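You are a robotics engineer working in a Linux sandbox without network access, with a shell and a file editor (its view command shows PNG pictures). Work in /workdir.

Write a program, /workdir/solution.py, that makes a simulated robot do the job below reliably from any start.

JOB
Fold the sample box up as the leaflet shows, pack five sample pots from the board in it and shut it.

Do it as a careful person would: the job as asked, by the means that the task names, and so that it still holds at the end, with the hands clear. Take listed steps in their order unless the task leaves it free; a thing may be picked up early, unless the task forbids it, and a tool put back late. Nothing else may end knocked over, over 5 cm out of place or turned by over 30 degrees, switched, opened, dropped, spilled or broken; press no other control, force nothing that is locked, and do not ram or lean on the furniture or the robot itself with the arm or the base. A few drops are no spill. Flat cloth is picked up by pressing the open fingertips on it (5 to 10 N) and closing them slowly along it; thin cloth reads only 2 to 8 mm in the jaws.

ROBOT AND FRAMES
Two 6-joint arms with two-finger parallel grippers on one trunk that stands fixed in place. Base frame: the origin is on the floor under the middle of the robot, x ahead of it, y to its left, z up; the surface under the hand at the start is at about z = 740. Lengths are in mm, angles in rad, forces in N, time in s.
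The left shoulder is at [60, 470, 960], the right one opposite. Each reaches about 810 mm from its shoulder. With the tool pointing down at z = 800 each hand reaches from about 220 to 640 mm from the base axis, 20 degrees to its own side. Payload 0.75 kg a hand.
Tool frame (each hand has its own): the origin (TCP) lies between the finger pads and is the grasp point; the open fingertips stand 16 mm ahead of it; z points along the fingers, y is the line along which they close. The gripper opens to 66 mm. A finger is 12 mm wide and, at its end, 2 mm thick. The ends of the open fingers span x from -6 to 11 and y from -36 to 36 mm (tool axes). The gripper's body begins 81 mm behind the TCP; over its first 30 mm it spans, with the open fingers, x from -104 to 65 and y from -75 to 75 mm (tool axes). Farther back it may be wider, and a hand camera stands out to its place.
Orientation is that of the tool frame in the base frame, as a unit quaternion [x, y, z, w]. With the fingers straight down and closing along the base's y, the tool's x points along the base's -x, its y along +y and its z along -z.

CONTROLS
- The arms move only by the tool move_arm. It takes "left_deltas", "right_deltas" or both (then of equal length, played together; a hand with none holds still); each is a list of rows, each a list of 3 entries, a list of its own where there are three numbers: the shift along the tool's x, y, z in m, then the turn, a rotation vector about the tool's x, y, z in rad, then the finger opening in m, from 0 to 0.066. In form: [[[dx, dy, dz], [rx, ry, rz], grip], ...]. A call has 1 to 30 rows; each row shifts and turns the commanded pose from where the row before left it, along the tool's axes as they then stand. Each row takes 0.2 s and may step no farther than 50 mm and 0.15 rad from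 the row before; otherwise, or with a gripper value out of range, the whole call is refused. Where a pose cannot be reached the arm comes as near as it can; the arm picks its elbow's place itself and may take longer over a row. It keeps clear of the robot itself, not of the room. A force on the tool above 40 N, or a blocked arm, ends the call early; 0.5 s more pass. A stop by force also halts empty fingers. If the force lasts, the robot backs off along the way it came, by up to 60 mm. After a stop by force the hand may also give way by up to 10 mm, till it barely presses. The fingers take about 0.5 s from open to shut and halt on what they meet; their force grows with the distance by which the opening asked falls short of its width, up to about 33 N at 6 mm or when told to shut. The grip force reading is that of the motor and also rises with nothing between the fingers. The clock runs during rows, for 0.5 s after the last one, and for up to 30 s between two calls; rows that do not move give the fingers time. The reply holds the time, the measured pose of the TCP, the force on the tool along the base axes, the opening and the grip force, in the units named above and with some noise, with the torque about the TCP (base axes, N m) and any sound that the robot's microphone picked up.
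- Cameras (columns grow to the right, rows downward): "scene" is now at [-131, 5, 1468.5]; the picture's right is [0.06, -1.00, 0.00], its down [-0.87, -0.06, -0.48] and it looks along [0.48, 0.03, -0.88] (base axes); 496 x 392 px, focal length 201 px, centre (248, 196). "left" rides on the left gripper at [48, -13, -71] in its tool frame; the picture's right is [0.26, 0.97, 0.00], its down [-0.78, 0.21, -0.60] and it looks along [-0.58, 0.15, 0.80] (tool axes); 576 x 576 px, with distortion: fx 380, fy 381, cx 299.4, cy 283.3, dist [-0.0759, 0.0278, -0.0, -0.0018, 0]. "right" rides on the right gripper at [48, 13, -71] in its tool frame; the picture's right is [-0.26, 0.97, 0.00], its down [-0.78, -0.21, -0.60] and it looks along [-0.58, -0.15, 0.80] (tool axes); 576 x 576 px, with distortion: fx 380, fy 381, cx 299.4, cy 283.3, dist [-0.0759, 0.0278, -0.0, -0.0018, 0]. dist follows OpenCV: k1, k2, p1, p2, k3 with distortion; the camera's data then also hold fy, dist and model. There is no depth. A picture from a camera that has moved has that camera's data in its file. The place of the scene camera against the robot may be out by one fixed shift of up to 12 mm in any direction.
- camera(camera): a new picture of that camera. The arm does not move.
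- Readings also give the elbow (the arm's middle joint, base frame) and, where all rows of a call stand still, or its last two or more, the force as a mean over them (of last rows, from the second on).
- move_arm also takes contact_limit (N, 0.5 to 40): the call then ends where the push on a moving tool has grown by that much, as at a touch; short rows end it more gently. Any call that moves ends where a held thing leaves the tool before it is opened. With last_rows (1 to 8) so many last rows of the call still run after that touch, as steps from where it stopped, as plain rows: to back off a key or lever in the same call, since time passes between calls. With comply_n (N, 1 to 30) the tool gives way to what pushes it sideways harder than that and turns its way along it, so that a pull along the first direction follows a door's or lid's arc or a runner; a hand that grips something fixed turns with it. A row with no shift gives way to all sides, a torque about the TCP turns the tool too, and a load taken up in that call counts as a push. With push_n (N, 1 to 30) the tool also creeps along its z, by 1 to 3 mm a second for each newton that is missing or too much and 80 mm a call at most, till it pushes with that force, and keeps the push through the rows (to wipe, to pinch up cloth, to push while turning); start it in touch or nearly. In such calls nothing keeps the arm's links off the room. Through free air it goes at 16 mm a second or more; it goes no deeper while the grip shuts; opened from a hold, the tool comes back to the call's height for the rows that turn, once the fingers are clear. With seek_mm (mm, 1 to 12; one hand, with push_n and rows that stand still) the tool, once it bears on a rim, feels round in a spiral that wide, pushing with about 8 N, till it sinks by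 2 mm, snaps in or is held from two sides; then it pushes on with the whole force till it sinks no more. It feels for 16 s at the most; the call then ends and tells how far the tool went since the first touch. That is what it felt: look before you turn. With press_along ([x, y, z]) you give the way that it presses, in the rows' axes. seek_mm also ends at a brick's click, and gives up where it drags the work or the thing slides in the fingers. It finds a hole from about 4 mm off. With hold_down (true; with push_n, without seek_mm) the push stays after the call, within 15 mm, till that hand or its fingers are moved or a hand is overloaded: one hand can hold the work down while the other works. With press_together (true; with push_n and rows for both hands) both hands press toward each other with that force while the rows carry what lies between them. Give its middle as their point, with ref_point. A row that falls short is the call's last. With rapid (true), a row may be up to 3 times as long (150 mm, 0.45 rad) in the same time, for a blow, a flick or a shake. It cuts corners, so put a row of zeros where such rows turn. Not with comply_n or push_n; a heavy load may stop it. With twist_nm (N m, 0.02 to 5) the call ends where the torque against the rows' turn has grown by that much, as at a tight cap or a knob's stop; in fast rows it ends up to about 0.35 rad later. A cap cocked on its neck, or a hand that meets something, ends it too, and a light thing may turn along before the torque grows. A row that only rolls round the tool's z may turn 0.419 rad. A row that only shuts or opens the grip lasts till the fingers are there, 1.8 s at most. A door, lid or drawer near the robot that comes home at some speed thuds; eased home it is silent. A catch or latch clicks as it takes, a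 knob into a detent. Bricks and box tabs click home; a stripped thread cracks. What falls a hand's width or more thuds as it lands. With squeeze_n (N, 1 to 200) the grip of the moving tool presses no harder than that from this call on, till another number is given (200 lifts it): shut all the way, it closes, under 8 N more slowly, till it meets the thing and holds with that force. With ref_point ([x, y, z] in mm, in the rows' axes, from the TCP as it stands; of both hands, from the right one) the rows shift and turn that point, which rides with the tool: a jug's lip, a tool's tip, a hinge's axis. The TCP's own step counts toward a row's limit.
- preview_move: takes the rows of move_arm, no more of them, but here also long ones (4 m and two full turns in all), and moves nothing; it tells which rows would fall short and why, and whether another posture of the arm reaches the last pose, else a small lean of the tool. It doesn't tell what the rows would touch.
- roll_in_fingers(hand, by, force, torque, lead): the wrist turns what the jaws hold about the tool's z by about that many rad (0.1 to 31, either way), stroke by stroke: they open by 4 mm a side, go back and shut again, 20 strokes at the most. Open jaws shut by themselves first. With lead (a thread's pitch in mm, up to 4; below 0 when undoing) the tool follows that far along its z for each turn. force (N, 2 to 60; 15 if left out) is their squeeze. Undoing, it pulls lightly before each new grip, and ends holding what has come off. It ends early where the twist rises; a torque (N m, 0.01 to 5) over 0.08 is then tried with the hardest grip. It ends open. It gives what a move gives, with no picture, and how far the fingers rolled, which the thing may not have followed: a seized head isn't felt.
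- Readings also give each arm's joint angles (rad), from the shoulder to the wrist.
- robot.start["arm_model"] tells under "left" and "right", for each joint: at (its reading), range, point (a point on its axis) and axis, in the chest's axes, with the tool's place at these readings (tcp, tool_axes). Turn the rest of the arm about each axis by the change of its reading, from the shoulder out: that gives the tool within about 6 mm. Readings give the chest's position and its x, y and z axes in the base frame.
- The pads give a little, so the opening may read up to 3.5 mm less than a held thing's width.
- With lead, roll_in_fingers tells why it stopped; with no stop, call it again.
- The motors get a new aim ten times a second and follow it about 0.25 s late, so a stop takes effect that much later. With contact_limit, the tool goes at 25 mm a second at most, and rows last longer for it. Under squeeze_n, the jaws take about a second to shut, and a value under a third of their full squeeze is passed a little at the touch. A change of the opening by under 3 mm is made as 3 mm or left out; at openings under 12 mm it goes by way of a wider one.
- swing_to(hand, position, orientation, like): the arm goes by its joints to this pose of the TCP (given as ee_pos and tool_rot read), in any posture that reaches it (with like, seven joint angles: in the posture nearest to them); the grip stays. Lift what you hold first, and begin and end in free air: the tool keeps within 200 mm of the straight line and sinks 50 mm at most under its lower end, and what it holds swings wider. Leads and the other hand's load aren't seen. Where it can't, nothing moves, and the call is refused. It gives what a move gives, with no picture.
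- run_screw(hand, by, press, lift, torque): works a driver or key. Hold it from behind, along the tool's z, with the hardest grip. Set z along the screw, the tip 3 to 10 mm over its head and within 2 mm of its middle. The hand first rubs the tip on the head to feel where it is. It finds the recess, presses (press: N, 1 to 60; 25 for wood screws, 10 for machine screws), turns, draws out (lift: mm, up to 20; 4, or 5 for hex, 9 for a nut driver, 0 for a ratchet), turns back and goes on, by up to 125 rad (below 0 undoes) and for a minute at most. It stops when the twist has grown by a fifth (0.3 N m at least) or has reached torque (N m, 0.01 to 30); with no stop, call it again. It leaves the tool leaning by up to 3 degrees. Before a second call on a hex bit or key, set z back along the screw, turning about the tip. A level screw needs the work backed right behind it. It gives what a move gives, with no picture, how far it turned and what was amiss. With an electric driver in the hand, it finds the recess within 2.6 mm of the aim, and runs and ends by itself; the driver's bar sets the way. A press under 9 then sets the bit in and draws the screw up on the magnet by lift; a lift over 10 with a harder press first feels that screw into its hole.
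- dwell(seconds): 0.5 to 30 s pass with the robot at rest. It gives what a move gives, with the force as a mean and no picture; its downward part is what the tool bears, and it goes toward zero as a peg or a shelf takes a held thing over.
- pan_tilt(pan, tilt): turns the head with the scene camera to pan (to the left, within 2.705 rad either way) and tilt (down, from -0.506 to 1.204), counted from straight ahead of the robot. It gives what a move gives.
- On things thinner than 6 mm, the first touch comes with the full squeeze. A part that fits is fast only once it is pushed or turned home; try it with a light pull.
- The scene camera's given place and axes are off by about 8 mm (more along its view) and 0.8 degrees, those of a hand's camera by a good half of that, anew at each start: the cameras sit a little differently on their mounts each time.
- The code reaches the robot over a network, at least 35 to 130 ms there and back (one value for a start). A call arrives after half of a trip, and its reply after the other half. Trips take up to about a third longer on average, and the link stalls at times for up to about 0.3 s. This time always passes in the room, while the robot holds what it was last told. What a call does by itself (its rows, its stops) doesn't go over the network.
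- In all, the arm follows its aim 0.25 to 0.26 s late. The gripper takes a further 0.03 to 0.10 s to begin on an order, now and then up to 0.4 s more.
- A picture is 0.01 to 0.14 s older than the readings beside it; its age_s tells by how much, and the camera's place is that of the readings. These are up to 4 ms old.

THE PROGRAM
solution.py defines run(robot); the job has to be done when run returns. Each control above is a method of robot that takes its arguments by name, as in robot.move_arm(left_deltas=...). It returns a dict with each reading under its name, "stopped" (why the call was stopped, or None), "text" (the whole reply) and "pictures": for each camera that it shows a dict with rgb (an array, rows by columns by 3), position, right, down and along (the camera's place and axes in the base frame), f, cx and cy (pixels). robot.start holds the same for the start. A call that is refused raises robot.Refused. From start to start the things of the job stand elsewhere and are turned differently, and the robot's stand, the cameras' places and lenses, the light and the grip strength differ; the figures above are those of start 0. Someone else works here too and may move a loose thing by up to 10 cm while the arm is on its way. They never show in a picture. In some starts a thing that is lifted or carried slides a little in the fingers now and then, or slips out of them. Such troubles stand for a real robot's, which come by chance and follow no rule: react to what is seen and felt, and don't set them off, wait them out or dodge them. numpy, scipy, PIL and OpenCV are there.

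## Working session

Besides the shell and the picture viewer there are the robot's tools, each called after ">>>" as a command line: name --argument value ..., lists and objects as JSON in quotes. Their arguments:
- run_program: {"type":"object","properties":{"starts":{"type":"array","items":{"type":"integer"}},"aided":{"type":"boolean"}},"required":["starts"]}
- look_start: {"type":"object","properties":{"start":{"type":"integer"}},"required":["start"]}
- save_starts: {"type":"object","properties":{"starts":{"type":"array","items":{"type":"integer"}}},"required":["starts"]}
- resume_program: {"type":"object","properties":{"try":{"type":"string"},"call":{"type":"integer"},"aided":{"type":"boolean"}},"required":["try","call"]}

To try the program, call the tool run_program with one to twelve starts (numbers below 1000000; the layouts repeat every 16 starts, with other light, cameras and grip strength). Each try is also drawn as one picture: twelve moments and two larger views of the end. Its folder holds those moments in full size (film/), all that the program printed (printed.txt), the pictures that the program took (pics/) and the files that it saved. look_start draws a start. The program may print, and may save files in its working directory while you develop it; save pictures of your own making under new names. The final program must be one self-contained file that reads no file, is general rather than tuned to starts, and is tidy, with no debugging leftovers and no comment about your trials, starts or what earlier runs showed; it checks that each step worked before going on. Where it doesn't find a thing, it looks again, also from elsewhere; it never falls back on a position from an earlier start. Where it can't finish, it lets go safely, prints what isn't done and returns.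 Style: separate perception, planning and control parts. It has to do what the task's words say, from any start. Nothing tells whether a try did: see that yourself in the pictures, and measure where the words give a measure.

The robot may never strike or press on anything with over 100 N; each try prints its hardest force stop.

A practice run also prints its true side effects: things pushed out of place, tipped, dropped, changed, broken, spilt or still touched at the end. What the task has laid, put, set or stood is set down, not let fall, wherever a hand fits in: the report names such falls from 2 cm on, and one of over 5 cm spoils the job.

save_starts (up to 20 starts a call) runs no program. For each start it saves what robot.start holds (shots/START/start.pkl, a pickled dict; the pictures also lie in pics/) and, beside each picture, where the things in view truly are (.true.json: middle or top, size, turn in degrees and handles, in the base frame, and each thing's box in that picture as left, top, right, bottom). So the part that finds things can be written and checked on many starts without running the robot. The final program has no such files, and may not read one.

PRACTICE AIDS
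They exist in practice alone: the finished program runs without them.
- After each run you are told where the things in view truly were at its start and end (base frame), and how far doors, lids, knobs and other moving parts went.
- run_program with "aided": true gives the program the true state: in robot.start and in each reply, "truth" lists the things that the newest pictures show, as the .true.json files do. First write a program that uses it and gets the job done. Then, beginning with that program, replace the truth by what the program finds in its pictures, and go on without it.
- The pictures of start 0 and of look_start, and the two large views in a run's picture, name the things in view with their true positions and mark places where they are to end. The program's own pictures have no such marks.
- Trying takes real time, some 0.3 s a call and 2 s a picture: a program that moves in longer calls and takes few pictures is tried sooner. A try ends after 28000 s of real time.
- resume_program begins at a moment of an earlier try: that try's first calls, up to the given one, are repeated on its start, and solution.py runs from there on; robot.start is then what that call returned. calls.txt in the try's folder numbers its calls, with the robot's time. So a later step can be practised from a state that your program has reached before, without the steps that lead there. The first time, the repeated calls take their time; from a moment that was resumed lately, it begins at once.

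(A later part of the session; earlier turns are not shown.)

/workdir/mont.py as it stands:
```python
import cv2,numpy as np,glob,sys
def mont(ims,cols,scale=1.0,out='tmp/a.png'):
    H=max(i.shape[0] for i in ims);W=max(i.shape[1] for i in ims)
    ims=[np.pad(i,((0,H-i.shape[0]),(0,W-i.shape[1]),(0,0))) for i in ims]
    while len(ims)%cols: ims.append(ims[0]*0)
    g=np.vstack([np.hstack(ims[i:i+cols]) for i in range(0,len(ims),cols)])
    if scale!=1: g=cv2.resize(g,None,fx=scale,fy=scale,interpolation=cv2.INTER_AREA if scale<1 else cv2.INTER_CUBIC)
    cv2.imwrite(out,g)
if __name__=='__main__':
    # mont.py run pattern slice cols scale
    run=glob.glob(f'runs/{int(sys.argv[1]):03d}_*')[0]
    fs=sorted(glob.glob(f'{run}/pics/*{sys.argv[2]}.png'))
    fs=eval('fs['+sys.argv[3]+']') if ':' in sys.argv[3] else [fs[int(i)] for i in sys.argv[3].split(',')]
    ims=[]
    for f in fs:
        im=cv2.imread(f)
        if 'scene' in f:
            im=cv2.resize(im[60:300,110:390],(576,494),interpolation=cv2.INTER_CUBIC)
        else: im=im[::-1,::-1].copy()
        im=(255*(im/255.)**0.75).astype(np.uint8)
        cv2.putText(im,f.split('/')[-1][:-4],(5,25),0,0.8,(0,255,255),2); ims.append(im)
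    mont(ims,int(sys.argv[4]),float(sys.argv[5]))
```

```bash
cd /workdir && cat src/c_plan.py
```

```text
# ======================================================================================================================
# Planning: room for the arms
# ======================================================================================================================

WRIST_REACH, BODY_MARGIN, HAND_MARGIN, FINGER_MARGIN, AMPLE = 597.0, 8.0, 14.0, 2.0, 20.0


@dataclass
class World:
    """All that is known of the table: places of box, board and leaflet, feet of loose pots, spots of packed ones."""
    box: Box
    board: np.ndarray
    leaflet: np.ndarray
    pots: list
    packed: list = field(default_factory=list)

    def fixtures(self):
        leaflet = [] if self.leaflet is None else leaflet_solids(self.leaflet)
        return [PLINTH, board_solid(self.board), *leaflet, *map(pot_solid, self.pots)]

    def contents(self):
        return [pot_solid(self.box.frame.out([x, y, CARD])) for x, y in self.packed]

    def bent(self, angles):
        return replace(self, box=self.box.bent(angles))

    def at(self, place):
        return replace(self, box=self.box.at(place))


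def joint_room(hand, joints):
    """For each posture, how far it is from the ends of the arm's range, in mm at the hand."""
    ends = np.minimum(joints - JOINT_RANGE[:, 0], JOINT_RANGE[:, 1] - joints).min(-1)
    upper = np.linalg.norm(UPPER_ARM)
    bend = joints[..., 2] - np.arctan2(UPPER_ARM[0], UPPER_ARM[2])
    stretch = np.sqrt(upper ** 2 + FOREARM ** 2 + 2 * upper * FOREARM * np.cos(bend))
    return np.minimum(200 * (ends - 0.09), WRIST_REACH - stretch)


def ball_room(balls, world, touching=()):
    """For each posture, the mm that hand and forearm have to spare. The fingers may touch the panels named."""
    clear = np.where(ON_FINGER, np.inf, balls[..., 2] - TABLE_Z - CARD)
    for solid in world.fixtures() + world.contents():
        clear = np.minimum(clear, solid.distance(balls))
    for name, solid in world.box.raised_solids().items():
        clear = np.minimum(clear, np.where(ON_FINGER & (name in touching), np.inf, solid.distance(balls)))
    clear = clear - BALL_RADII
    return np.where(ON_FINGER, 3 * (clear - FINGER_MARGIN), clear - BODY_MARGIN).min(-1)


def room_between(balls, others):
    """For each posture of one arm, the mm to spare from all the postures of the other."""
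    gaps = cdist(balls.reshape(-1, 3), others.reshape(-1, 3)) - np.tile(BALL_RADII, others[..., 0, 0].size)
    return (gaps.min(-1).reshape(balls.shape[:-1]) - BALL_RADII).min(-1) - HAND_MARGIN


def park_joints(hand):
    waist = 40.0 if hand == 'left' else 0.0
    return solve_arm(hand, SHOULDER[hand] + vectors(200 * cosd(waist), 200 * sind(waist), 80), hand_rot(waist + 90))


def plan_travel(hand, start, goal, gap, world, others):
    """Joint angles along a free way between two postures, lifting the arm as far as needed."""
    def spare(joints):
        balls = Arm(hand, joints).balls(gap)
        return np.minimum(ball_room(balls, world), room_between(balls, others))

    def lifted(joints, by):
        return joints - by * np.eye(6)[1]

    needed, park = min(6.0, spare(np.array([start, goal])).min() - 1), park_joints(hand)
    lifts = sorted(itertools.product((0, 0.12, 0.25, 0.4, 0.6), repeat=2), key=sum)
    routes = [[lifted(start, a), lifted(goal, b)] for a, b in lifts]
    routes += [[lifted(start, a), np.r_[start[0], park[1:3], start[3:]], np.r_[goal[0], park[1:3], goal[3:]], lifted(goal, b)]
               for a, b in lifts]
    for route in routes:
        if spare(polyline([start, *route, goal], 0.06)).min() >= needed:
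            return polyline([start, *route, goal], 0.17)[1:]
    raise Trouble(f'there is no free way for the {hand} arm')


def leaning(hand, points, lean, roll):
    """Fingers down, the wrist leaning toward the arm's shoulder."""
    x, y, _ = np.moveaxis(SHOULDER[hand] - points, -1, 0)
    return hand_rot(np.degrees(np.arctan2(y, x)), lean) @ turn(2, roll)


def plan_view(hand, seat, target, distance, world, others, near, taken=()):
    """A posture in which the hand's camera looks down at a point, from another side than in the views already taken."""
    lean, roll, factor = grid(np.arange(-30, 46, 7.5), np.arange(-180, 180, 15.0), [1.0, 1.2, 1.45]).T
    rots = leaning(hand, target, lean, roll)
    along = rots @ seat.rot[:, 2]
    joints = solve_arm(hand, target - along * (distance * factor)[:, None] - rots @ seat.origin, rots)
    merit = -60 * np.hypot(along[:, 0], along[:, 1]) ** 2 - 40 * factor - 4 * np.abs(joints - near).max(-1)
    for view in taken:
        merit += 25 * np.minimum(np.linalg.norm(rots[:, :, 0] - view.carrier().rot[:, 0], axis=-1), 1.4)
    reachable = np.flatnonzero(joint_room(hand, joints) > 5)
    balls = Arm(hand, joints[reachable]).balls(FULL_GAP)
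    free = reachable[(ball_room(balls, world) > 12) & (room_between(balls, others) > 10)
                     & (balls[..., 2].min(-1) > TABLE_Z + 70)]
    return joints[free[np.argmax(merit[free])]] if len(free) else None


# ======================================================================================================================
# Planning: the strokes of each step, in the frame of the box
# ======================================================================================================================

@dataclass
class Way:
    """One way to do a step: named strokes, the panels that the fingers touch, and the panel angles passed through."""
    strokes: dict
    touching: tuple = ()
    stages: tuple = ({},)
    held_on: tuple = ()
    cost: float = 0.0
    frame: Frame = field(default_factory=lambda: Frame.flat(0, 0, 0))

    def __post_init__(self):
        self.outline = sum((s[np.unique(np.linspace(0, len(s) - 1, 4).astype(int))] for s in self.strokes.values()),
                           next(iter(self.strokes.values()))[0]).placed(self.frame)


@dataclass
class Plan:
    """A way, the hand that takes it, and the pose in which the other hand holds the box down."""
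    way: Way
    hand: str
    merit: float
    hold: Stroke = None


def on_flap(radius, angle, inward=0.0):
    """In the frame of a crease, a point of its flap."""
    return vectors(-radius * cosd(angle) + inward * sind(angle), 0, CARD / 2 + radius * sind(angle) + inward * cosd(angle))


def prising(length, flip, lean):
    """One finger stands behind the crease, the other takes the flap by its edge, and the hand rocks to lift it."""
    def rot(tilt):
        return hand_rot(0, tilt, lean, flip)

    anchor, push = vectors(4, 0, CARD), -18 * Z
    outer = anchor - vectors(FULL_GAP - 1, 0, CARD)
    to_edge = on_flap(length, np.linspace(0, 50, 14), -CARD / 2) - anchor
    gaps, tilts = np.linalg.norm(to_edge, axis=1), np.degrees(np.arctan2(to_edge[:, 2], -to_edge[:, 0])) + 0.6
    closing = np.r_[ramp(FULL_GAP, gaps[0], 5), [gaps[0]] * 3]
    opening = np.minimum(np.linspace(gaps[-1] + 3, 80, 8), FULL_GAP)
    return {'descend': Stroke.of_tip(outer + vectors(0, 0, [75, 45, 22, 12]), rot(-5), FULL_GAP, -flip),
            'seat': Stroke.of_tip(outer, rot(np.arange(-5, 1.1, 0.5)), FULL_GAP, -flip, force=-14 * Z),
            'pinch': Stroke.of_tip(anchor, rot(LEVEL_TILT), closing, flip, np.where(closing > gaps[0], closing, gaps[0] - 11), push),
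            'rock': Stroke.of_tip(anchor, rot(tilts[1:]), gaps[1:], flip, gaps[1:] - 11, push),
            'ease': Stroke.of_tip(anchor, rot(np.linspace(tilts[-1], 4, 8)), opening, flip, force=push / 2)}


def forking(length, flip, lean):
    """From the end of the prising, the fingers go round the lifted flap and shut on it."""
    tilt, gap, lifted, radius = -30.0, 34.0, 19.0, length - 16
    upward, across = vectors(sind(tilt), 0, cosd(tilt)), vectors(cosd(tilt), 0, -sind(tilt))
    beside = on_flap(length, lifted, -CARD / 2) - 3 * across
    under = beside - upward * (beside[2] - 3) / upward[2]
    share = np.linspace(0, 1, 9)[1:]
    fork = Stroke.of_tip(np.linspace(vectors(4 - FULL_GAP, 0, 9), under, 9)[1:], hand_rot(0, 4 + (tilt - 4) * share, lean, flip),
                         FULL_GAP + (gap - FULL_GAP) * share ** 2, -flip)
    gaps = np.maximum(gap * (1 - 1.2 * share), 0)
    shut = Stroke.of_tip(np.linspace(under + across * gap / 2, on_flap(radius, 90 + tilt), 9)[1:],
                         hand_rot(0, tilt, lean, flip), gaps)
    return {'fork': fork, 'shut': shut + shut[[-1, -1]]}, radius


def swinging(radius, start, end, flip, lean, gap=0.0):
    angles = ramp(start, end, 6)
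    return Stroke.of_tip(on_flap(radius, angles), hand_rot(0, angles - 90, lean, flip), gap)


LEVEL_TILT = -np.degrees(np.arcsin(CARD / FULL_GAP))
SIDE_PEAK, LID_FLAP_PEAK, EAR_PEAK = 128.0, 172.0, 152.0


@functools.cache
def flap_ways(name):
    """Ways to fold a side wall, a wing or the tuck flap while its parent lies flat."""
    panel, ways = PANELS[name], []
    for along, flip, lean in itertools.product((0, -22, 22, -45, 45), (1, -1), (0, -12, 12, -24, 24)):
        if 'wing' in name and abs(along) > 30:
            continue
        fork, radius = forking(panel.length, flip, lean)
        strokes = {**prising(panel.length, flip, lean), **fork, 'fold': swinging(radius, 60, SIDE_PEAK, flip, lean)}
        if 'side' in name:
            back = swinging(radius, SIDE_PEAK, 84, flip, lean)
            back += back[[-1] * 3].opened(30)
            stages = ({name: 60}, {name: SIDE_PEAK})
        else:
            angles, share = np.linspace(SIDE_PEAK, LID_FLAP_PEAK, 12), np.linspace(0, 1, 12)
            press = Stroke.of_tip(on_flap(radius + 2, angles, -CARD / 2),
                                  hand_rot(0, (SIDE_PEAK - 90) * (1 - share) ** 1.5, lean, flip), 20, -flip, force=-6 * Z)
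            strokes['fold'] += press[[0, 0]] + press
            back = Stroke.of_tip(on_flap(radius + 2, ramp(LID_FLAP_PEAK, 85, 10), -CARD), hand_rot(0, 0, lean, flip), 34, -flip)
            stages = ({name: 60}, {name: SIDE_PEAK})
        strokes['leave'] = back + back.onward(60 * Z, 20)
        ways.append(Way(strokes, (name,), stages, (), abs(along) / 8 + abs(lean) / 3, panel.frame @ Frame.flat(0, along, 0)))
    return ways


@functools.cache
def ear_ways(name):
    """The open fingers come down outside ear and side wall, turn the ear in and squeeze the corner."""
    ear, side = PANELS[name], PANELS[PANELS[name].parent]
    outward, onward = -side.frame.rot[:, 0], ear.frame.rot[:, 0]
    corner = vectors(side.crease[0], ear.crease[1], 28)

    def squeezing(angles, clear, flip, lean_to):
        half, radius = np.asarray(angles, float)[:, None] / 2, 28.0
        off = CARD / 2 + 10.5 * cosd(half) + np.reshape(clear, (-1, 1))
        inward, across = sind(half) * onward - cosd(half) * outward, cosd(half) * onward + sind(half) * outward
        gaps = np.minimum(2 * (radius * cosd(half) + off * sind(half))[:, 0], FULL_GAP)
        rots = lean_to @ hand_rot(np.degrees(np.arctan2(across[:, 1], across[:, 0])), 0, 0, flip)
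        return Stroke.of_tip(corner + inward * (radius * sind(half) - off * cosd(half)), rots, gaps)

    ways = []
    for flip in (1, -1):
        lean_to = np.eye(3)
        start = squeezing([0], 20, flip, lean_to)
        back = squeezing(np.linspace(EAR_PEAK, 95, 6)[1:], np.linspace(0, 12, 5), flip, lean_to)
        strokes = {'descend': start[[0] * 3].shifted(vectors(0, 0, [55, 25, 0])),
                   'fold': squeezing([0, 0], [12, 5], flip, lean_to) + squeezing(ramp(0, EAR_PEAK, 7), 0, flip, lean_to),
                   'leave': back + back.onward(55 * Z, 20)}
        stages = tuple({name: angle, ear.parent: 85} for angle in (0, 50, 100, EAR_PEAK))
        ways.append(Way(strokes, (name, ear.parent), stages, ('base', 'back wall', 'lid', 'inner wall')))
    return ways


def grip_ways(box):
    """Ways to take the box by a wall that stands, or to drag the flat blank with a fingertip."""
    ways = []
    for name in ('left side', 'right side'):
        angle = box.angles[name]
        for along, flip, lean in itertools.product((0, -30, 30), (1, -1), (0, -20, 20)) if angle > 50 else ():
            rot = hand_rot(0, angle - 90, lean, flip)
            descend = Stroke.of_tip(on_flap(30, angle) + vectors(0, 0, [60, 35, 15, 0]), rot, 34)
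            strokes = {'descend': descend, 'grip': descend[[-1] * 4].opened(0), 'leave': descend[[3, 3, 3, 2, 1, 0]]}
            ways.append(Way(strokes, (name,), cost=abs(along) / 8 + abs(lean) / 3,
                            frame=PANELS[name].frame @ Frame.flat(0, along, 0)))
    for heading, y in itertools.product(range(0, 360, 45), (30, 60)) if not ways else ():
        descend = Stroke.of_tip(vectors(0, y, CARD + np.array([70, 40, 20, 10])), hand_rot(heading))
        ways.append(Way({'descend': descend, 'press': descend[-1].shifted(-10 * Z), 'leave': descend[::-1]}))
    return ways


HOLD_SPOTS = {'base': grid([-70, -35, 0, 35, 70], [-45, -10, 25]), 'back wall': grid([-80, 0, 80], [100]),
              'lid': grid([-80, 0, 80], [150, 210]), 'inner wall': grid([-80, 0, 80], [-158])}


def plan_hold(hand, world, way, others):
    """The best pose in which a hand can press the box on the table while the other hand takes its way."""
    spots = np.concatenate([HOLD_SPOTS[name] for name in way.held_on])
    spot, lean, roll = grid(np.arange(len(spots)), [0, 15, 30, 42], [0, 45, 90, 135, 180, -135, -90, -45]).T
    points = world.box.frame.out(vectors(*spots[spot.astype(int)].T, CARD))
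    poses = Stroke.of_tip(points, leaning(hand, points, lean, roll))
    joints = solve_arm(hand, poses.tcp, poses.rot)
    spare, cost = joint_room(hand, joints), lean / 8 + 4 * (spot >= len(HOLD_SPOTS['base'])) + np.abs(joints[:, 5])
    for stage in (*way.stages, None):
        left = np.flatnonzero(spare >= 0)
        if not len(left):
            return None, -np.inf
        balls = Arm(hand, joints[left]).balls(0.0)
        spare[left] = np.minimum(spare[left], room_between(balls, others) if stage is None else ball_room(balls, world.bent(stage)))
    best = np.argmax(np.where(spare >= 0, np.minimum(spare, AMPLE) - cost, -np.inf))
    return (poses[int(best)], spare[best]) if spare[best] >= 0 else (None, -np.inf)


def rim_room(world, stages):
    """The mm that the box has to spare from the other things while it passes through these stages."""
    rim = np.concatenate([world.box.bent(stage).rim(25) for stage in stages])
    rim = rim[rim[:, 2] > TABLE_Z + 2 * CARD]
    return min(solid.distance(rim).min() for solid in world.fixtures()) - BODY_MARGIN if len(rim) else np.inf


def choose(ways, world, enough=np.inf):
    """The best plan that these ways offer where the box now is, or the first with enough room; None if there is none."""
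    ranked, box_room = [], rim_room(world, ways[0].stages)
    for way, hand in itertools.product(ways, HANDS) if box_room >= 0 else ():
        path = way.outline.placed(world.box.frame)
        joints = solve_arm(hand, path.tcp, path.rot)
        spare = min(joint_room(hand, joints).min(), box_room, AMPLE)
        if spare >= 0 and np.abs(np.diff(joints, axis=0)).max() < np.pi:
            ranked.append((spare - way.cost, spare, way, hand, joints))
    best = None
    for merit, spare, way, hand, joints in sorted(ranked, key=lambda entry: -entry[0]):
        if best and (best.merit >= merit or best.merit + best.way.cost >= enough):
            break
        balls, hold = Arm(hand, joints).balls(way.outline.gap), None
        spare = min(spare, *(ball_room(balls, world.bent(stage), way.touching).min() for stage in way.stages))
        if way.held_on and spare >= 0:
            hold, hold_room = plan_hold(OTHER[hand], world, way, balls)
            spare = min(spare, hold_room)
        if spare >= 0 and (not best or spare - way.cost > best.merit):
            best = Plan(way, hand, spare - way.cost, hold)
    return best
```

```bash
cd /workdir && cat src/d_control.py && cat tmp/p1.py
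```

```text
# ======================================================================================================================
# Control
# ======================================================================================================================

SAG = np.array([0.0, 2.1, 2.0, 6.0, 3.0, 0.0]) / 1000
FRICTION = np.array([0.3, 5.6, 4.5, 2.3, 3.3, 2.5]) / 1000
FRICTION_PER_LOAD = np.array([0.0, 1.0, 1.0, 5.0, 3.0, 0.0]) / 1000
ROW_SHIFT, ROW_TURN, ROW_JOINT, ROWS_PER_CALL = 42.0, 0.14, 0.17, 30


@dataclass
class Servo:
    """What is known of one arm: the joint angles ordered and aimed at, and the way that each joint last went."""
    ordered: np.ndarray
    aim: np.ndarray
    grip: float
    drift: np.ndarray = field(default_factory=lambda: np.zeros(6))
    in_step: bool = False


class Rig:
    """Moves the soft arms to true poses, allowing for their calibration, sag, friction and load."""

    def __init__(self, robot):
        self.robot, self.reading = robot, robot.start
        self.calibration = {hand: Calibration() for hand in HANDS}
        self.servo = {hand: Servo(self.read_joints(hand), self.read_joints(hand), self.gap(hand)) for hand in HANDS}

    def read_joints(self, hand):
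        return solve_arm(hand, *read_pose(self.reading, hand))

    def joints(self, hand):
        return self.read_joints(hand) + self.calibration[hand].joints

    def gap(self, hand):
        return float(np.clip(self.reading[hand + '_finger_gap'], 0, FULL_GAP))

    def force(self, hand):
        return np.array(self.reading[hand + '_ft_force'], float)

    def torque(self, hand):
        return np.array(self.reading[hand + '_torque'], float)

    def pose(self, hand, side=0):
        """Where the hand truly is, as a stroke of one pose."""
        arm, gap = Arm(hand, self.joints(hand)), self.gap(hand)
        tip = arm.tcp + self.calibration[hand].shift + arm.rot @ fingertip(arm.rot, side, gap)
        return Stroke.of_tip(tip, arm.rot, gap, side, self.servo[hand].grip)

    def follow(self, hand, stroke, **options):
        """Plays a stroke; tells whether it ran to its end."""
        calibration = self.calibration[hand]
        joints = solve_arm(hand, stroke.tcp - calibration.shift, stroke.rot)
        if np.isnan(joints).any():
            raise Trouble(f'a pose is beyond the reach of the {hand} arm')
        load = Arm(hand, joints).torques(stroke.tip - calibration.shift, stroke.force)
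        return self.follow_joints(hand, joints, stroke.grip, load, **options)

    def follow_joints(self, hand, joints, grips, load=0.0, **options):
        servo, aims = self.servo[hand], joints - self.calibration[hand].joints
        weights = Arm(hand, joints).weight_torques()
        orders = aims + load / JOINT_STIFFNESS - SAG * weights
        rows = []
        for aim, order, weight, grip in zip(aims, orders, weights, np.broadcast_to(grips, len(aims))):
            servo.drift = np.clip(servo.drift + (aim - servo.aim) / 0.004, -1, 1)
            order = np.clip(order + servo.drift * (FRICTION + FRICTION_PER_LOAD * np.abs(weight)),
                            JOINT_RANGE[:, 0] + 0.002, JOINT_RANGE[:, 1] - 0.002)
            rows += self.rows_between(hand, servo.ordered, order, grip)
            servo.aim, servo.ordered, servo.grip = aim, order, float(grip)
        for first in range(0, len(rows), ROWS_PER_CALL):
            if not self.call('move_arm', **{hand + '_deltas': rows[first:first + ROWS_PER_CALL]}, **options):
                return False
        if 'push_n' in options:
            self.lose_step(hand)
        return True

    @staticmethod
    def rows_between(hand, start, end, grip):
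        for count in itertools.count(max(1, int(np.ceil(np.abs(end - start).max() / ROW_JOINT)))):
            arm = Arm(hand, np.linspace(start, end, count + 1))
            back = np.swapaxes(arm.rot[:-1], 1, 2)
            shifts, turns = rotate(back, np.diff(arm.tcp, axis=0)), to_rotvec(back @ arm.rot[1:])
            if np.linalg.norm(shifts, axis=1).max() <= ROW_SHIFT and np.linalg.norm(turns, axis=1).max() <= ROW_TURN:
                return [[list(shift / 1000), list(by), float(grip) / 1000] for shift, by in zip(shifts, turns)]

    def call(self, control, **arguments):
        try:
            self.reading = getattr(self.robot, control)(**arguments)
        except self.robot.Refused as refusal:
            for hand in HANDS:
                self.lose_step(hand)
            raise Trouble(f'{control} was refused: {refusal}') from None
        if self.reading['stopped']:
            for hand in HANDS:
                self.lose_step(hand)
        return not self.reading['stopped']

    def lose_step(self, hand):
        """The robot's own aim for this hand is no longer known exactly."""
        servo = self.servo[hand]
        servo.ordered = servo.aim = self.read_joints(hand)
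        servo.in_step = False

    def regain_step(self, hand):
        """In free air, sets the robot's aim to the one on record, which rows can only change by steps."""
        servo = self.servo[hand]
        if not servo.in_step:
            arm = Arm(hand, servo.ordered)
            servo.in_step = self.call('swing_to', hand=hand, position=arm.tcp.tolist(),
                                      orientation=Rotation.from_matrix(arm.rot).as_quat().tolist())

    def move(self, hand, stroke, **options):
        if not self.follow(hand, stroke, **options):
            raise Trouble(f'the {hand} hand was stopped: {self.reading["stopped"]}')

    def wait(self, seconds):
        self.call('dwell', seconds=seconds)

    def press(self, hand, pose, newtons, side=0):
        """Lowers a fingertip from just above onto the level surface that the pose names, and presses on it."""
        calibration = self.calibration[hand]
        for height in np.arange(0.0 if calibration.touched else 6.0, -12.0, -2.0):
            self.move(hand, pose.shifted(Z * (height + 2)) + pose.shifted(Z * height).pushing(-9 * Z))
            found = self.pose(hand, side).tip[0, 2] - pose.tip[0, 2]
            if self.force(hand)[2] > 6 and found > height - 2:
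                calibration.shift, calibration.touched = calibration.shift - Z * found, True
                return self.move(hand, pose.pushing(-newtons * Z))
        raise Trouble(f'the {hand} hand found nothing to press on')

    def picture(self, camera):
        reply = self.robot.camera(camera=camera)
        return View(camera, reply['pictures'][camera], self.reading)
import sys,time,pickle,glob,os;sys.path.insert(0,'.')
exec(open('src/a_base.py').read()+open('src/b_vision.py').read()+open('src/c_plan.py').read())
np.set_printoptions(precision=1,suppress=True,linewidth=220)
LAY={0:((409,206,-19),(406,-205,165),(708,427,-76)),1:((315,136,-98),(330,-199,145),(676,545,-96)),2:((295,114,-119),(416,-249,178),(566,495,-96)),3:((341,211,-88),(363,-107,33),(662,630,-77)),4:((350,170,-4),(315,-234,143),(640,505,-81)),5:((301,221,27),(315,-125,27),(699,527,-90)),6:((370,232,-65),(452,-57,191),(797,637,-88)),7:((404,277,-96),(434,-72,242),(731,660,-104)),8:((294,197,-63),(433,-136,-59),(639,567,-77)),9:((344,172,-68),(388,-141,200),(719,583,-94)),10:((326,103,-29),(395,-186,-57),(667,433,-78)),11:((327,128,-80),(329,-161,64),(562,531,-85)),12:((336,204,-102),(472,-112,147),(714,558,-84)),13:((304,292,-96),(328,-103,153),(552,618,-98)),14:((338,290,-123),(374,-125,-82),(632,615,-95)),15:((381,261,-51),(479,-145,147),(760,600,-85))}
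def world(s):
    b,bo,lf=LAY[s];F=on_table(bo)
    return World(Box(*b),np.array(bo,float),np.array(lf,float),[F.out([x,y,9]) for x,y in ((-40,-85),(-40,0),(-40,85),(40,43),(40,-43))])
if __name__=='__main__':
  t=time.time();flap_ways('left side');print(time.time()-t)
  for s in LAY:
    w=world(s);t=time.time();o=[]
    for n in ('left side','right side'):
        p=choose(flap_ways(n),w);o.append(p and (p.hand,round(p.merit),p.way.cost))
    print(s,o,round(time.time()-t,2))
```

```bash
cd /workdir && ls dev tmp | head -100; cat dev/ab.py; cat mk.sh; cat mm.py; cat solution.py | tail -120
```

```text
dev:
ab.py
collect.py
e1.py
e10.py
e2.py
e3.py
e4.py
e5.py
e6.py
e7.py
e8.py
e9.py
lib0.py
lib1.py

tmp:
S.py
a.png
b.png
fit004.pkl
fit011.pkl
fit4.pkl
l0.png
lf.py
lf2.py
o1
o2
p1.py
pl.py
pv.py
s0.png
scenes0.png
scenes1.png
t0.py
t1.py
t2.py
class AB:
    def __init__(s,b,h,H,yaw,roll,L,d=7,N=20,F=12):
        s.b,s.h,s.H,s.yaw,s.roll,s.L,s.d,s.N,s.Fq=b,h,np.array([*H,0.]),yaw,roll,L,d,N,F
        s.sb=1 if roll<0 else -1;s.sa=-s.sb;s.u=rz(np.radians(yaw))[:,0];s.v=rz(np.radians(yaw))[:,1]
    def R(s,psi): return tool(s.yaw,-psi,s.roll)
    def rep(s,tag):
        b,h=s.b,s.h;g=b.r[h+'_finger_gap'];T=b.B.T@np.array(b.r[h+'_torque'])*10;M=rz(np.radians(s.yaw)).T
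        t=b.truth['box'];print(tag,'A',M@(b.at(h,TIP(s.sa,g))-s.H),'B',(M@(b.at(h,TIP(s.sb,g))-s.H))[[0,2]],'F',M@b.F(h),'T',round(T@s.v,1),'g',g,b.r[h+'_grip_force'],b.angles(),(b.B.T@(np.array(t['centre'])-b.c))[:2],t['yaw'],'t',b.r['time'])
    def geo(s,psi,th):
        p,t=np.radians([psi,th]);E=np.array([-s.L*np.cos(t)-1.5*np.sin(t)-s.d,-1.5+s.L*np.sin(t)-1.5*np.cos(t)])
        return E@[-np.cos(p),np.sin(p)],E@[np.sin(p),np.cos(p)]
    def theta(s,psi,sl):
        th=np.arange(max(psi-5,-5),psi+89,.1);return th[np.argmin([abs(s.geo(psi,t)[1]-sl) for t in th])]
    def rows(s,W,N=None,**kw):
        b,h=s.b,s.h;out=[];first=b.cmd[h];N=s.N if N is None else N
        for psi,g,gc in W:
            w=b.way(h,[b.solve(h,s.A,s.R(psi+s.bias),TIP(s.sa,g))],np.clip(gc,0,66),(0,0,-N),TIP(s.sa,g));out+=w;b.cmd[h]=w[-1][:2]
        b.cmd[h]=first;return b.play({h:out},**kw)
    def seat(s):
        b,h=s.b,s.h;pb=TIP(s.sb,66);Bp=s.H+s.u*(s.d+2-66)
        b.play({h:b.way(h,[b.solve(h,Bp+[0,0,100],s.R(-5),pb)],66)});b.sync(h,*b.cmd[h])
        b.to(h,[Bp+[0,0,z] for z in (70,40,20,10,5)],s.R(-5),pb)
        b.land(h,Bp+[0,0,5],s.R(-5),pb,1.5,5);P=b.at(h,pb)
        for psi in np.arange(-4.5,1,.5):
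            b.to(h,P,s.R(psi),pb,F=(0,0,-s.N+4))
            if (b.B.T@np.array(b.r[h+'_torque']))@s.v<0: break
        s.bias=psi-.25+2.6;s.A=b.at(h,TIP(s.sa,66));s.d=(s.A-s.H)@s.u;s.rep(f'seat {psi}')
    def pump(s,psi0,th0,psi1,n=3):
        g,sl=s.geo(psi0,th0)
        s.rows([(psi0,x,x) for x in np.linspace(66,g,4)[1:-1]]+[(psi0,g,g-11)]*4,squeeze_n=s.Fq);s.rep(f'pinch {g:.1f} s {sl:.1f}')
        ps=np.linspace(psi0,psi1,int((psi1-psi0)/4)+1)[1:]
        for part in np.array_split(ps,n):
            W=[(p,g,g-11) for p in part for g in [s.geo(p,s.theta(p,sl))[0]]];s.rows(W);s.rep(f'  psi {part[-1]:.0f} th {s.theta(part[-1],sl):.0f} g {W[-1][1]:.1f}')
        s.g=W[-1][1];s.psi=psi1;s.th=s.theta(psi1,sl)
    def back(s,psi):
        s.rows([(p,g,g) for p,g in zip(np.linspace(s.psi,psi,8),np.minimum(np.linspace(s.g+3,80,8),66))]);s.rep('back')
    def finish(s,n=3):
        ths=np.linspace(s.th,s.psi+90,13)[1:]
        for part in np.array_split(ths,n):
            W=[(s.psi,g,g-8) for t in part for g in [abs(s.geo(s.psi,t)[0])]];s.rows(W);s.rep(f'  close th {part[-1]:.0f} g {W[-1][1]:.1f}')
        s.g=W[-1][1]
    def pt(s,r,th,t=0):
        a=np.radians(th);return s.H+s.u*(-r*np.cos(a)+t*np.sin(a))+np.array([0,0,1.5+r*np.sin(a)+t*np.cos(a)])
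    def turn(s,W,**kw):
        b,h=s.b,s.h;out=[];first=b.cmd[h]
        for P,psi,g in W:
            w=b.way(h,[b.solve(h,P,s.R(psi+s.bias),TIP())],g);out+=w;b.cmd[h]=w[-1][:2]
        b.cmd[h]=first;return b.play({h:out},**kw)
    def fork(s,th,beta=30,g=34):
        E=s.pt(s.L,th,-1.5);be=np.radians(beta);w=-s.u*np.sin(be)+np.array([0,0,np.cos(be)]);e=s.u*np.cos(be)+np.array([0,0,np.sin(be)])
        Eb=E-e*3;Bt=Eb-w*(Eb[2]-3)/w[2];C=Bt+e*g/2
        s.turn([(C+w*40,-beta,g),(C+w*25,-beta,g),(C+w*12,-beta,g),(C+w*4,-beta,g),(C,-beta,g)]);s.rep('fork')
        s.r=s.L-np.linalg.norm(E-Bt)/np.cos(np.radians(90-beta-th))*.9;C1=s.pt(s.r,90-beta)
        s.turn([(C+(C1-C)*f,-beta,max(0,g*(1-f*1.2))) for f in np.linspace(0,1,8)[1:]]+[(C1,-beta,0)]*2,squeeze_n=25);s.rep(f'shut r {s.r:.1f}');s.th=90-beta
    def rot(s,th,g=0):
        s.turn([(s.pt(s.r,t),t-90,g) for t in np.linspace(s.th,th,int(abs(th-s.th)/6)+2)[1:]]);s.th=th;s.rep(f'rot {th}')
#!/bin/bash
cd /workdir/dev; cat "$@" > ../solution.py
import cv2,numpy as np,glob,sys
from mont import mont
# mm.py folder slice cols scale : all pictures of a run, in order
run=glob.glob(f'runs/{sys.argv[1]}*')[0]
fs=sorted(glob.glob(f'{run}/pics/*.png'))
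fs=eval('fs['+sys.argv[2]+']') if ':' in sys.argv[2] else [fs[int(i)] for i in sys.argv[2].split(',')]
ims=[]
for f in fs:
    im=cv2.imread(f)
    if 'scene' not in f: im=im[::-1,::-1].copy()
    im=(255*(im/255.)**0.8).astype(np.uint8)
    cv2.putText(im,f.split('/')[-1][:-4],(5,25),0,0.8,(0,255,255),2); ims.append(im)
mont(ims,int(sys.argv[3]),float(sys.argv[4]))

    def pose(self, hand, side=0):
        """Where the hand truly is, as a stroke of one pose."""
        arm, gap = Arm(hand, self.joints(hand)), self.gap(hand)
        tip = arm.tcp + self.calibration[hand].shift + arm.rot @ fingertip(arm.rot, side, gap)
        return Stroke.of_tip(tip, arm.rot, gap, side, self.servo[hand].grip)

    def follow(self, hand, stroke, **options):
        """Plays a stroke; tells whether it ran to its end."""
        calibration = self.calibration[hand]
        joints = solve_arm(hand, stroke.tcp - calibration.shift, stroke.rot)
        if np.isnan(joints).any():
            raise Trouble(f'a pose is beyond the reach of the {hand} arm')
        load = Arm(hand, joints).torques(stroke.tip - calibration.shift, stroke.force)
        return self.follow_joints(hand, joints, stroke.grip, load, **options)

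    def follow_joints(self, hand, joints, grips, load=0.0, **options):
        servo, aims = self.servo[hand], joints - self.calibration[hand].joints
        weights = Arm(hand, joints).weight_torques()
        orders = aims + load / JOINT_STIFFNESS - SAG * weights
        rows = []
        for aim, order, weight, grip in zip(aims, orders, weights, np.broadcast_to(grips, len(aims))):
            servo.drift = np.clip(servo.drift + (aim - servo.aim) / 0.004, -1, 1)
            order = np.clip(order + servo.drift * (FRICTION + FRICTION_PER_LOAD * np.abs(weight)),
                            JOINT_RANGE[:, 0] + 0.002, JOINT_RANGE[:, 1] - 0.002)
            rows += self.rows_between(hand, servo.ordered, order, grip)
            servo.aim, servo.ordered, servo.grip = aim, order, float(grip)
        for first in range(0, len(rows), ROWS_PER_CALL):
            if not self.call('move_arm', **{hand + '_deltas': rows[first:first + ROWS_PER_CALL]}, **options):
                return False
        if 'push_n' in options:
            self.lose_step(hand)
        return True

    @staticmethod
    def rows_between(hand, start, end, grip):
        for count in itertools.count(max(1, int(np.ceil(np.abs(end - start).max() / ROW_JOINT)))):
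            arm = Arm(hand, np.linspace(start, end, count + 1))
            back = np.swapaxes(arm.rot[:-1], 1, 2)
            shifts, turns = rotate(back, np.diff(arm.tcp, axis=0)), to_rotvec(back @ arm.rot[1:])
            if np.linalg.norm(shifts, axis=1).max() <= ROW_SHIFT and np.linalg.norm(turns, axis=1).max() <= ROW_TURN:
                return [[list(shift / 1000), list(by), float(grip) / 1000] for shift, by in zip(shifts, turns)]

    def call(self, control, **arguments):
        try:
            self.reading = getattr(self.robot, control)(**arguments)
        except self.robot.Refused as refusal:
            for hand in HANDS:
                self.lose_step(hand)
            raise Trouble(f'{control} was refused: {refusal}') from None
        if self.reading['stopped']:
            for hand in HANDS:
                self.lose_step(hand)
        return not self.reading['stopped']

    def lose_step(self, hand):
        """The robot's own aim for this hand is no longer known exactly."""
        servo = self.servo[hand]
        servo.ordered = servo.aim = self.read_joints(hand)
        servo.in_step = False

    def regain_step(self, hand):
        """In free air, sets the robot's aim to the one on record, which rows can only change by steps."""
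        servo = self.servo[hand]
        if not servo.in_step:
            arm = Arm(hand, servo.ordered)
            servo.in_step = self.call('swing_to', hand=hand, position=arm.tcp.tolist(),
                                      orientation=Rotation.from_matrix(arm.rot).as_quat().tolist())

    def move(self, hand, stroke, **options):
        if not self.follow(hand, stroke, **options):
            raise Trouble(f'the {hand} hand was stopped: {self.reading["stopped"]}')

    def wait(self, seconds):
        self.call('dwell', seconds=seconds)

    def press(self, hand, pose, newtons, side=0):
        """Lowers a fingertip from just above onto the level surface that the pose names, and presses on it."""
        calibration = self.calibration[hand]
        for height in np.arange(0.0 if calibration.touched else 6.0, -12.0, -2.0):
            self.move(hand, pose.shifted(Z * (height + 2)) + pose.shifted(Z * height).pushing(-9 * Z))
            found = self.pose(hand, side).tip[0, 2] - pose.tip[0, 2]
            if self.force(hand)[2] > 6 and found > height - 2:
                calibration.shift, calibration.touched = calibration.shift - Z * found, True
                return self.move(hand, pose.pushing(-newtons * Z))
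        raise Trouble(f'the {hand} hand found nothing to press on')

    def picture(self, camera):
        reply = self.robot.camera(camera=camera)
        return View(camera, reply['pictures'][camera], self.reading)
import pickle
def run(robot):
    rig=Rig(robot);log=[]
    def shot(c):
        r=robot.camera(camera=c);log.append(dict(camera=c,picture=r['pictures'][c],reading={k:v for k,v in rig.reading.items() if k!='pictures'},truth=r.get('truth'),keys=list(r)))
    T={t['name']:t for t in robot.start['truth']}['sample box'];c=np.array(T['centre']);box=Box(c[0],c[1],T['yaw'])
    def go(h,q):
        rig.follow_joints(h,q[None],66)
    def park(h,deg):
        s=1 if h=='left' else -1;w=np.radians(deg*s)
        return solve_arm(h,SHOULDER[h]+[200*np.cos(w),200*np.sin(w),80],hand_rot(deg*s+90,0,0,1))
    def view(h,target,head,pitch,roll,height):
        rot=turn(2,head)@turn(1,180-pitch)@turn(2,roll);along=rot@[-.58,.15 if h=='left' else -.15,.8]
        cam=np.array([*target,740])+along*height/along[2]
        q=solve_arm(h,cam-rot@[48,-13 if h=='left' else 13,-71],rot)
        ok=(q>JOINT_RANGE[:,0]+.02).all() and (q<JOINT_RANGE[:,1]-.02).all()
        print(h,np.round(np.degrees(q)),ok)
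        if ok: go(h,q);shot(h)
    try:
        go('left',park('left',40));go('right',park('right',0));shot('scene')
        mid=box.frame.out([0,40,0])[:2]
        az=np.degrees(np.arctan2(mid[1]-470,mid[0]-60))
        for head,pitch,roll,hh in ((az,-15,0,300),(az,0,90,230),(az,0,-90,230),(az,25,170,260)): view('left',mid,head,pitch,roll,hh)
        go('left',park('left',0))
        az=np.degrees(np.arctan2(mid[1]+470,mid[0]-60))
        for head,pitch,roll,hh in ((az,0,0,300),(az,15,45,200),(az,15,-45,200)): view('right',mid,head,pitch,roll,hh)
        P=np.mean([t['centre'] for t in robot.start['truth'] if t['name']=='sample pot'],0)[:2]
        az=np.degrees(np.arctan2(P[1]+470,P[0]-60))
        view('right',P,az,-15,0,260)
    finally: pickle.dump(log,open('log.pkl','wb'))
```

>>> look_start --start 1

```text
time: 0.0
left_ee_pos: [350.2, 31.3, 983.0]
left_tool_rot: [0.003, 1.0, 0.007, -0.005]
left_ft_force: [-0.1, 0.9, -0.4]
left_torque: [-0.03, 0.01, 0.03]
left_finger_gap: 65.9
left_grip_force: 0.1
left_joint angles: [0.986, 0.658, 0.0, 0.84, 0.002, 1.663, 0.979]
left_elbow: [186.9, 278.0, 1161.0]
right_ee_pos: [411.8, -317.2, 1058.6]
right_tool_rot: [0.0, 1.0, -0.003, -0.005]
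right_ft_force: [0.0, 0.2, 0.6]
right_torque: [-0.01, 0.05, 0.01]
right_finger_gap: 65.9
right_grip_force: 0.1
right_joint angles: [0.41, 0.091, 0.0, 1.464, 0.0, 1.6, 0.408]
right_elbow: [139.1, -436.1, 1252.9]
chest position: [-0.0, -0.1, 960.0]
chest axes: [[1.0, 0.0, 0.0], [0.0, 1.0, 0.0], [0.0, 0.0, 1.0]]
head pan, tilt: [0.119, 1.152]
pictures: runs/026_start1/pics/000_scene.png, runs/026_start1/pics/000_right.png, runs/026_start1/pics/000_left.png
```

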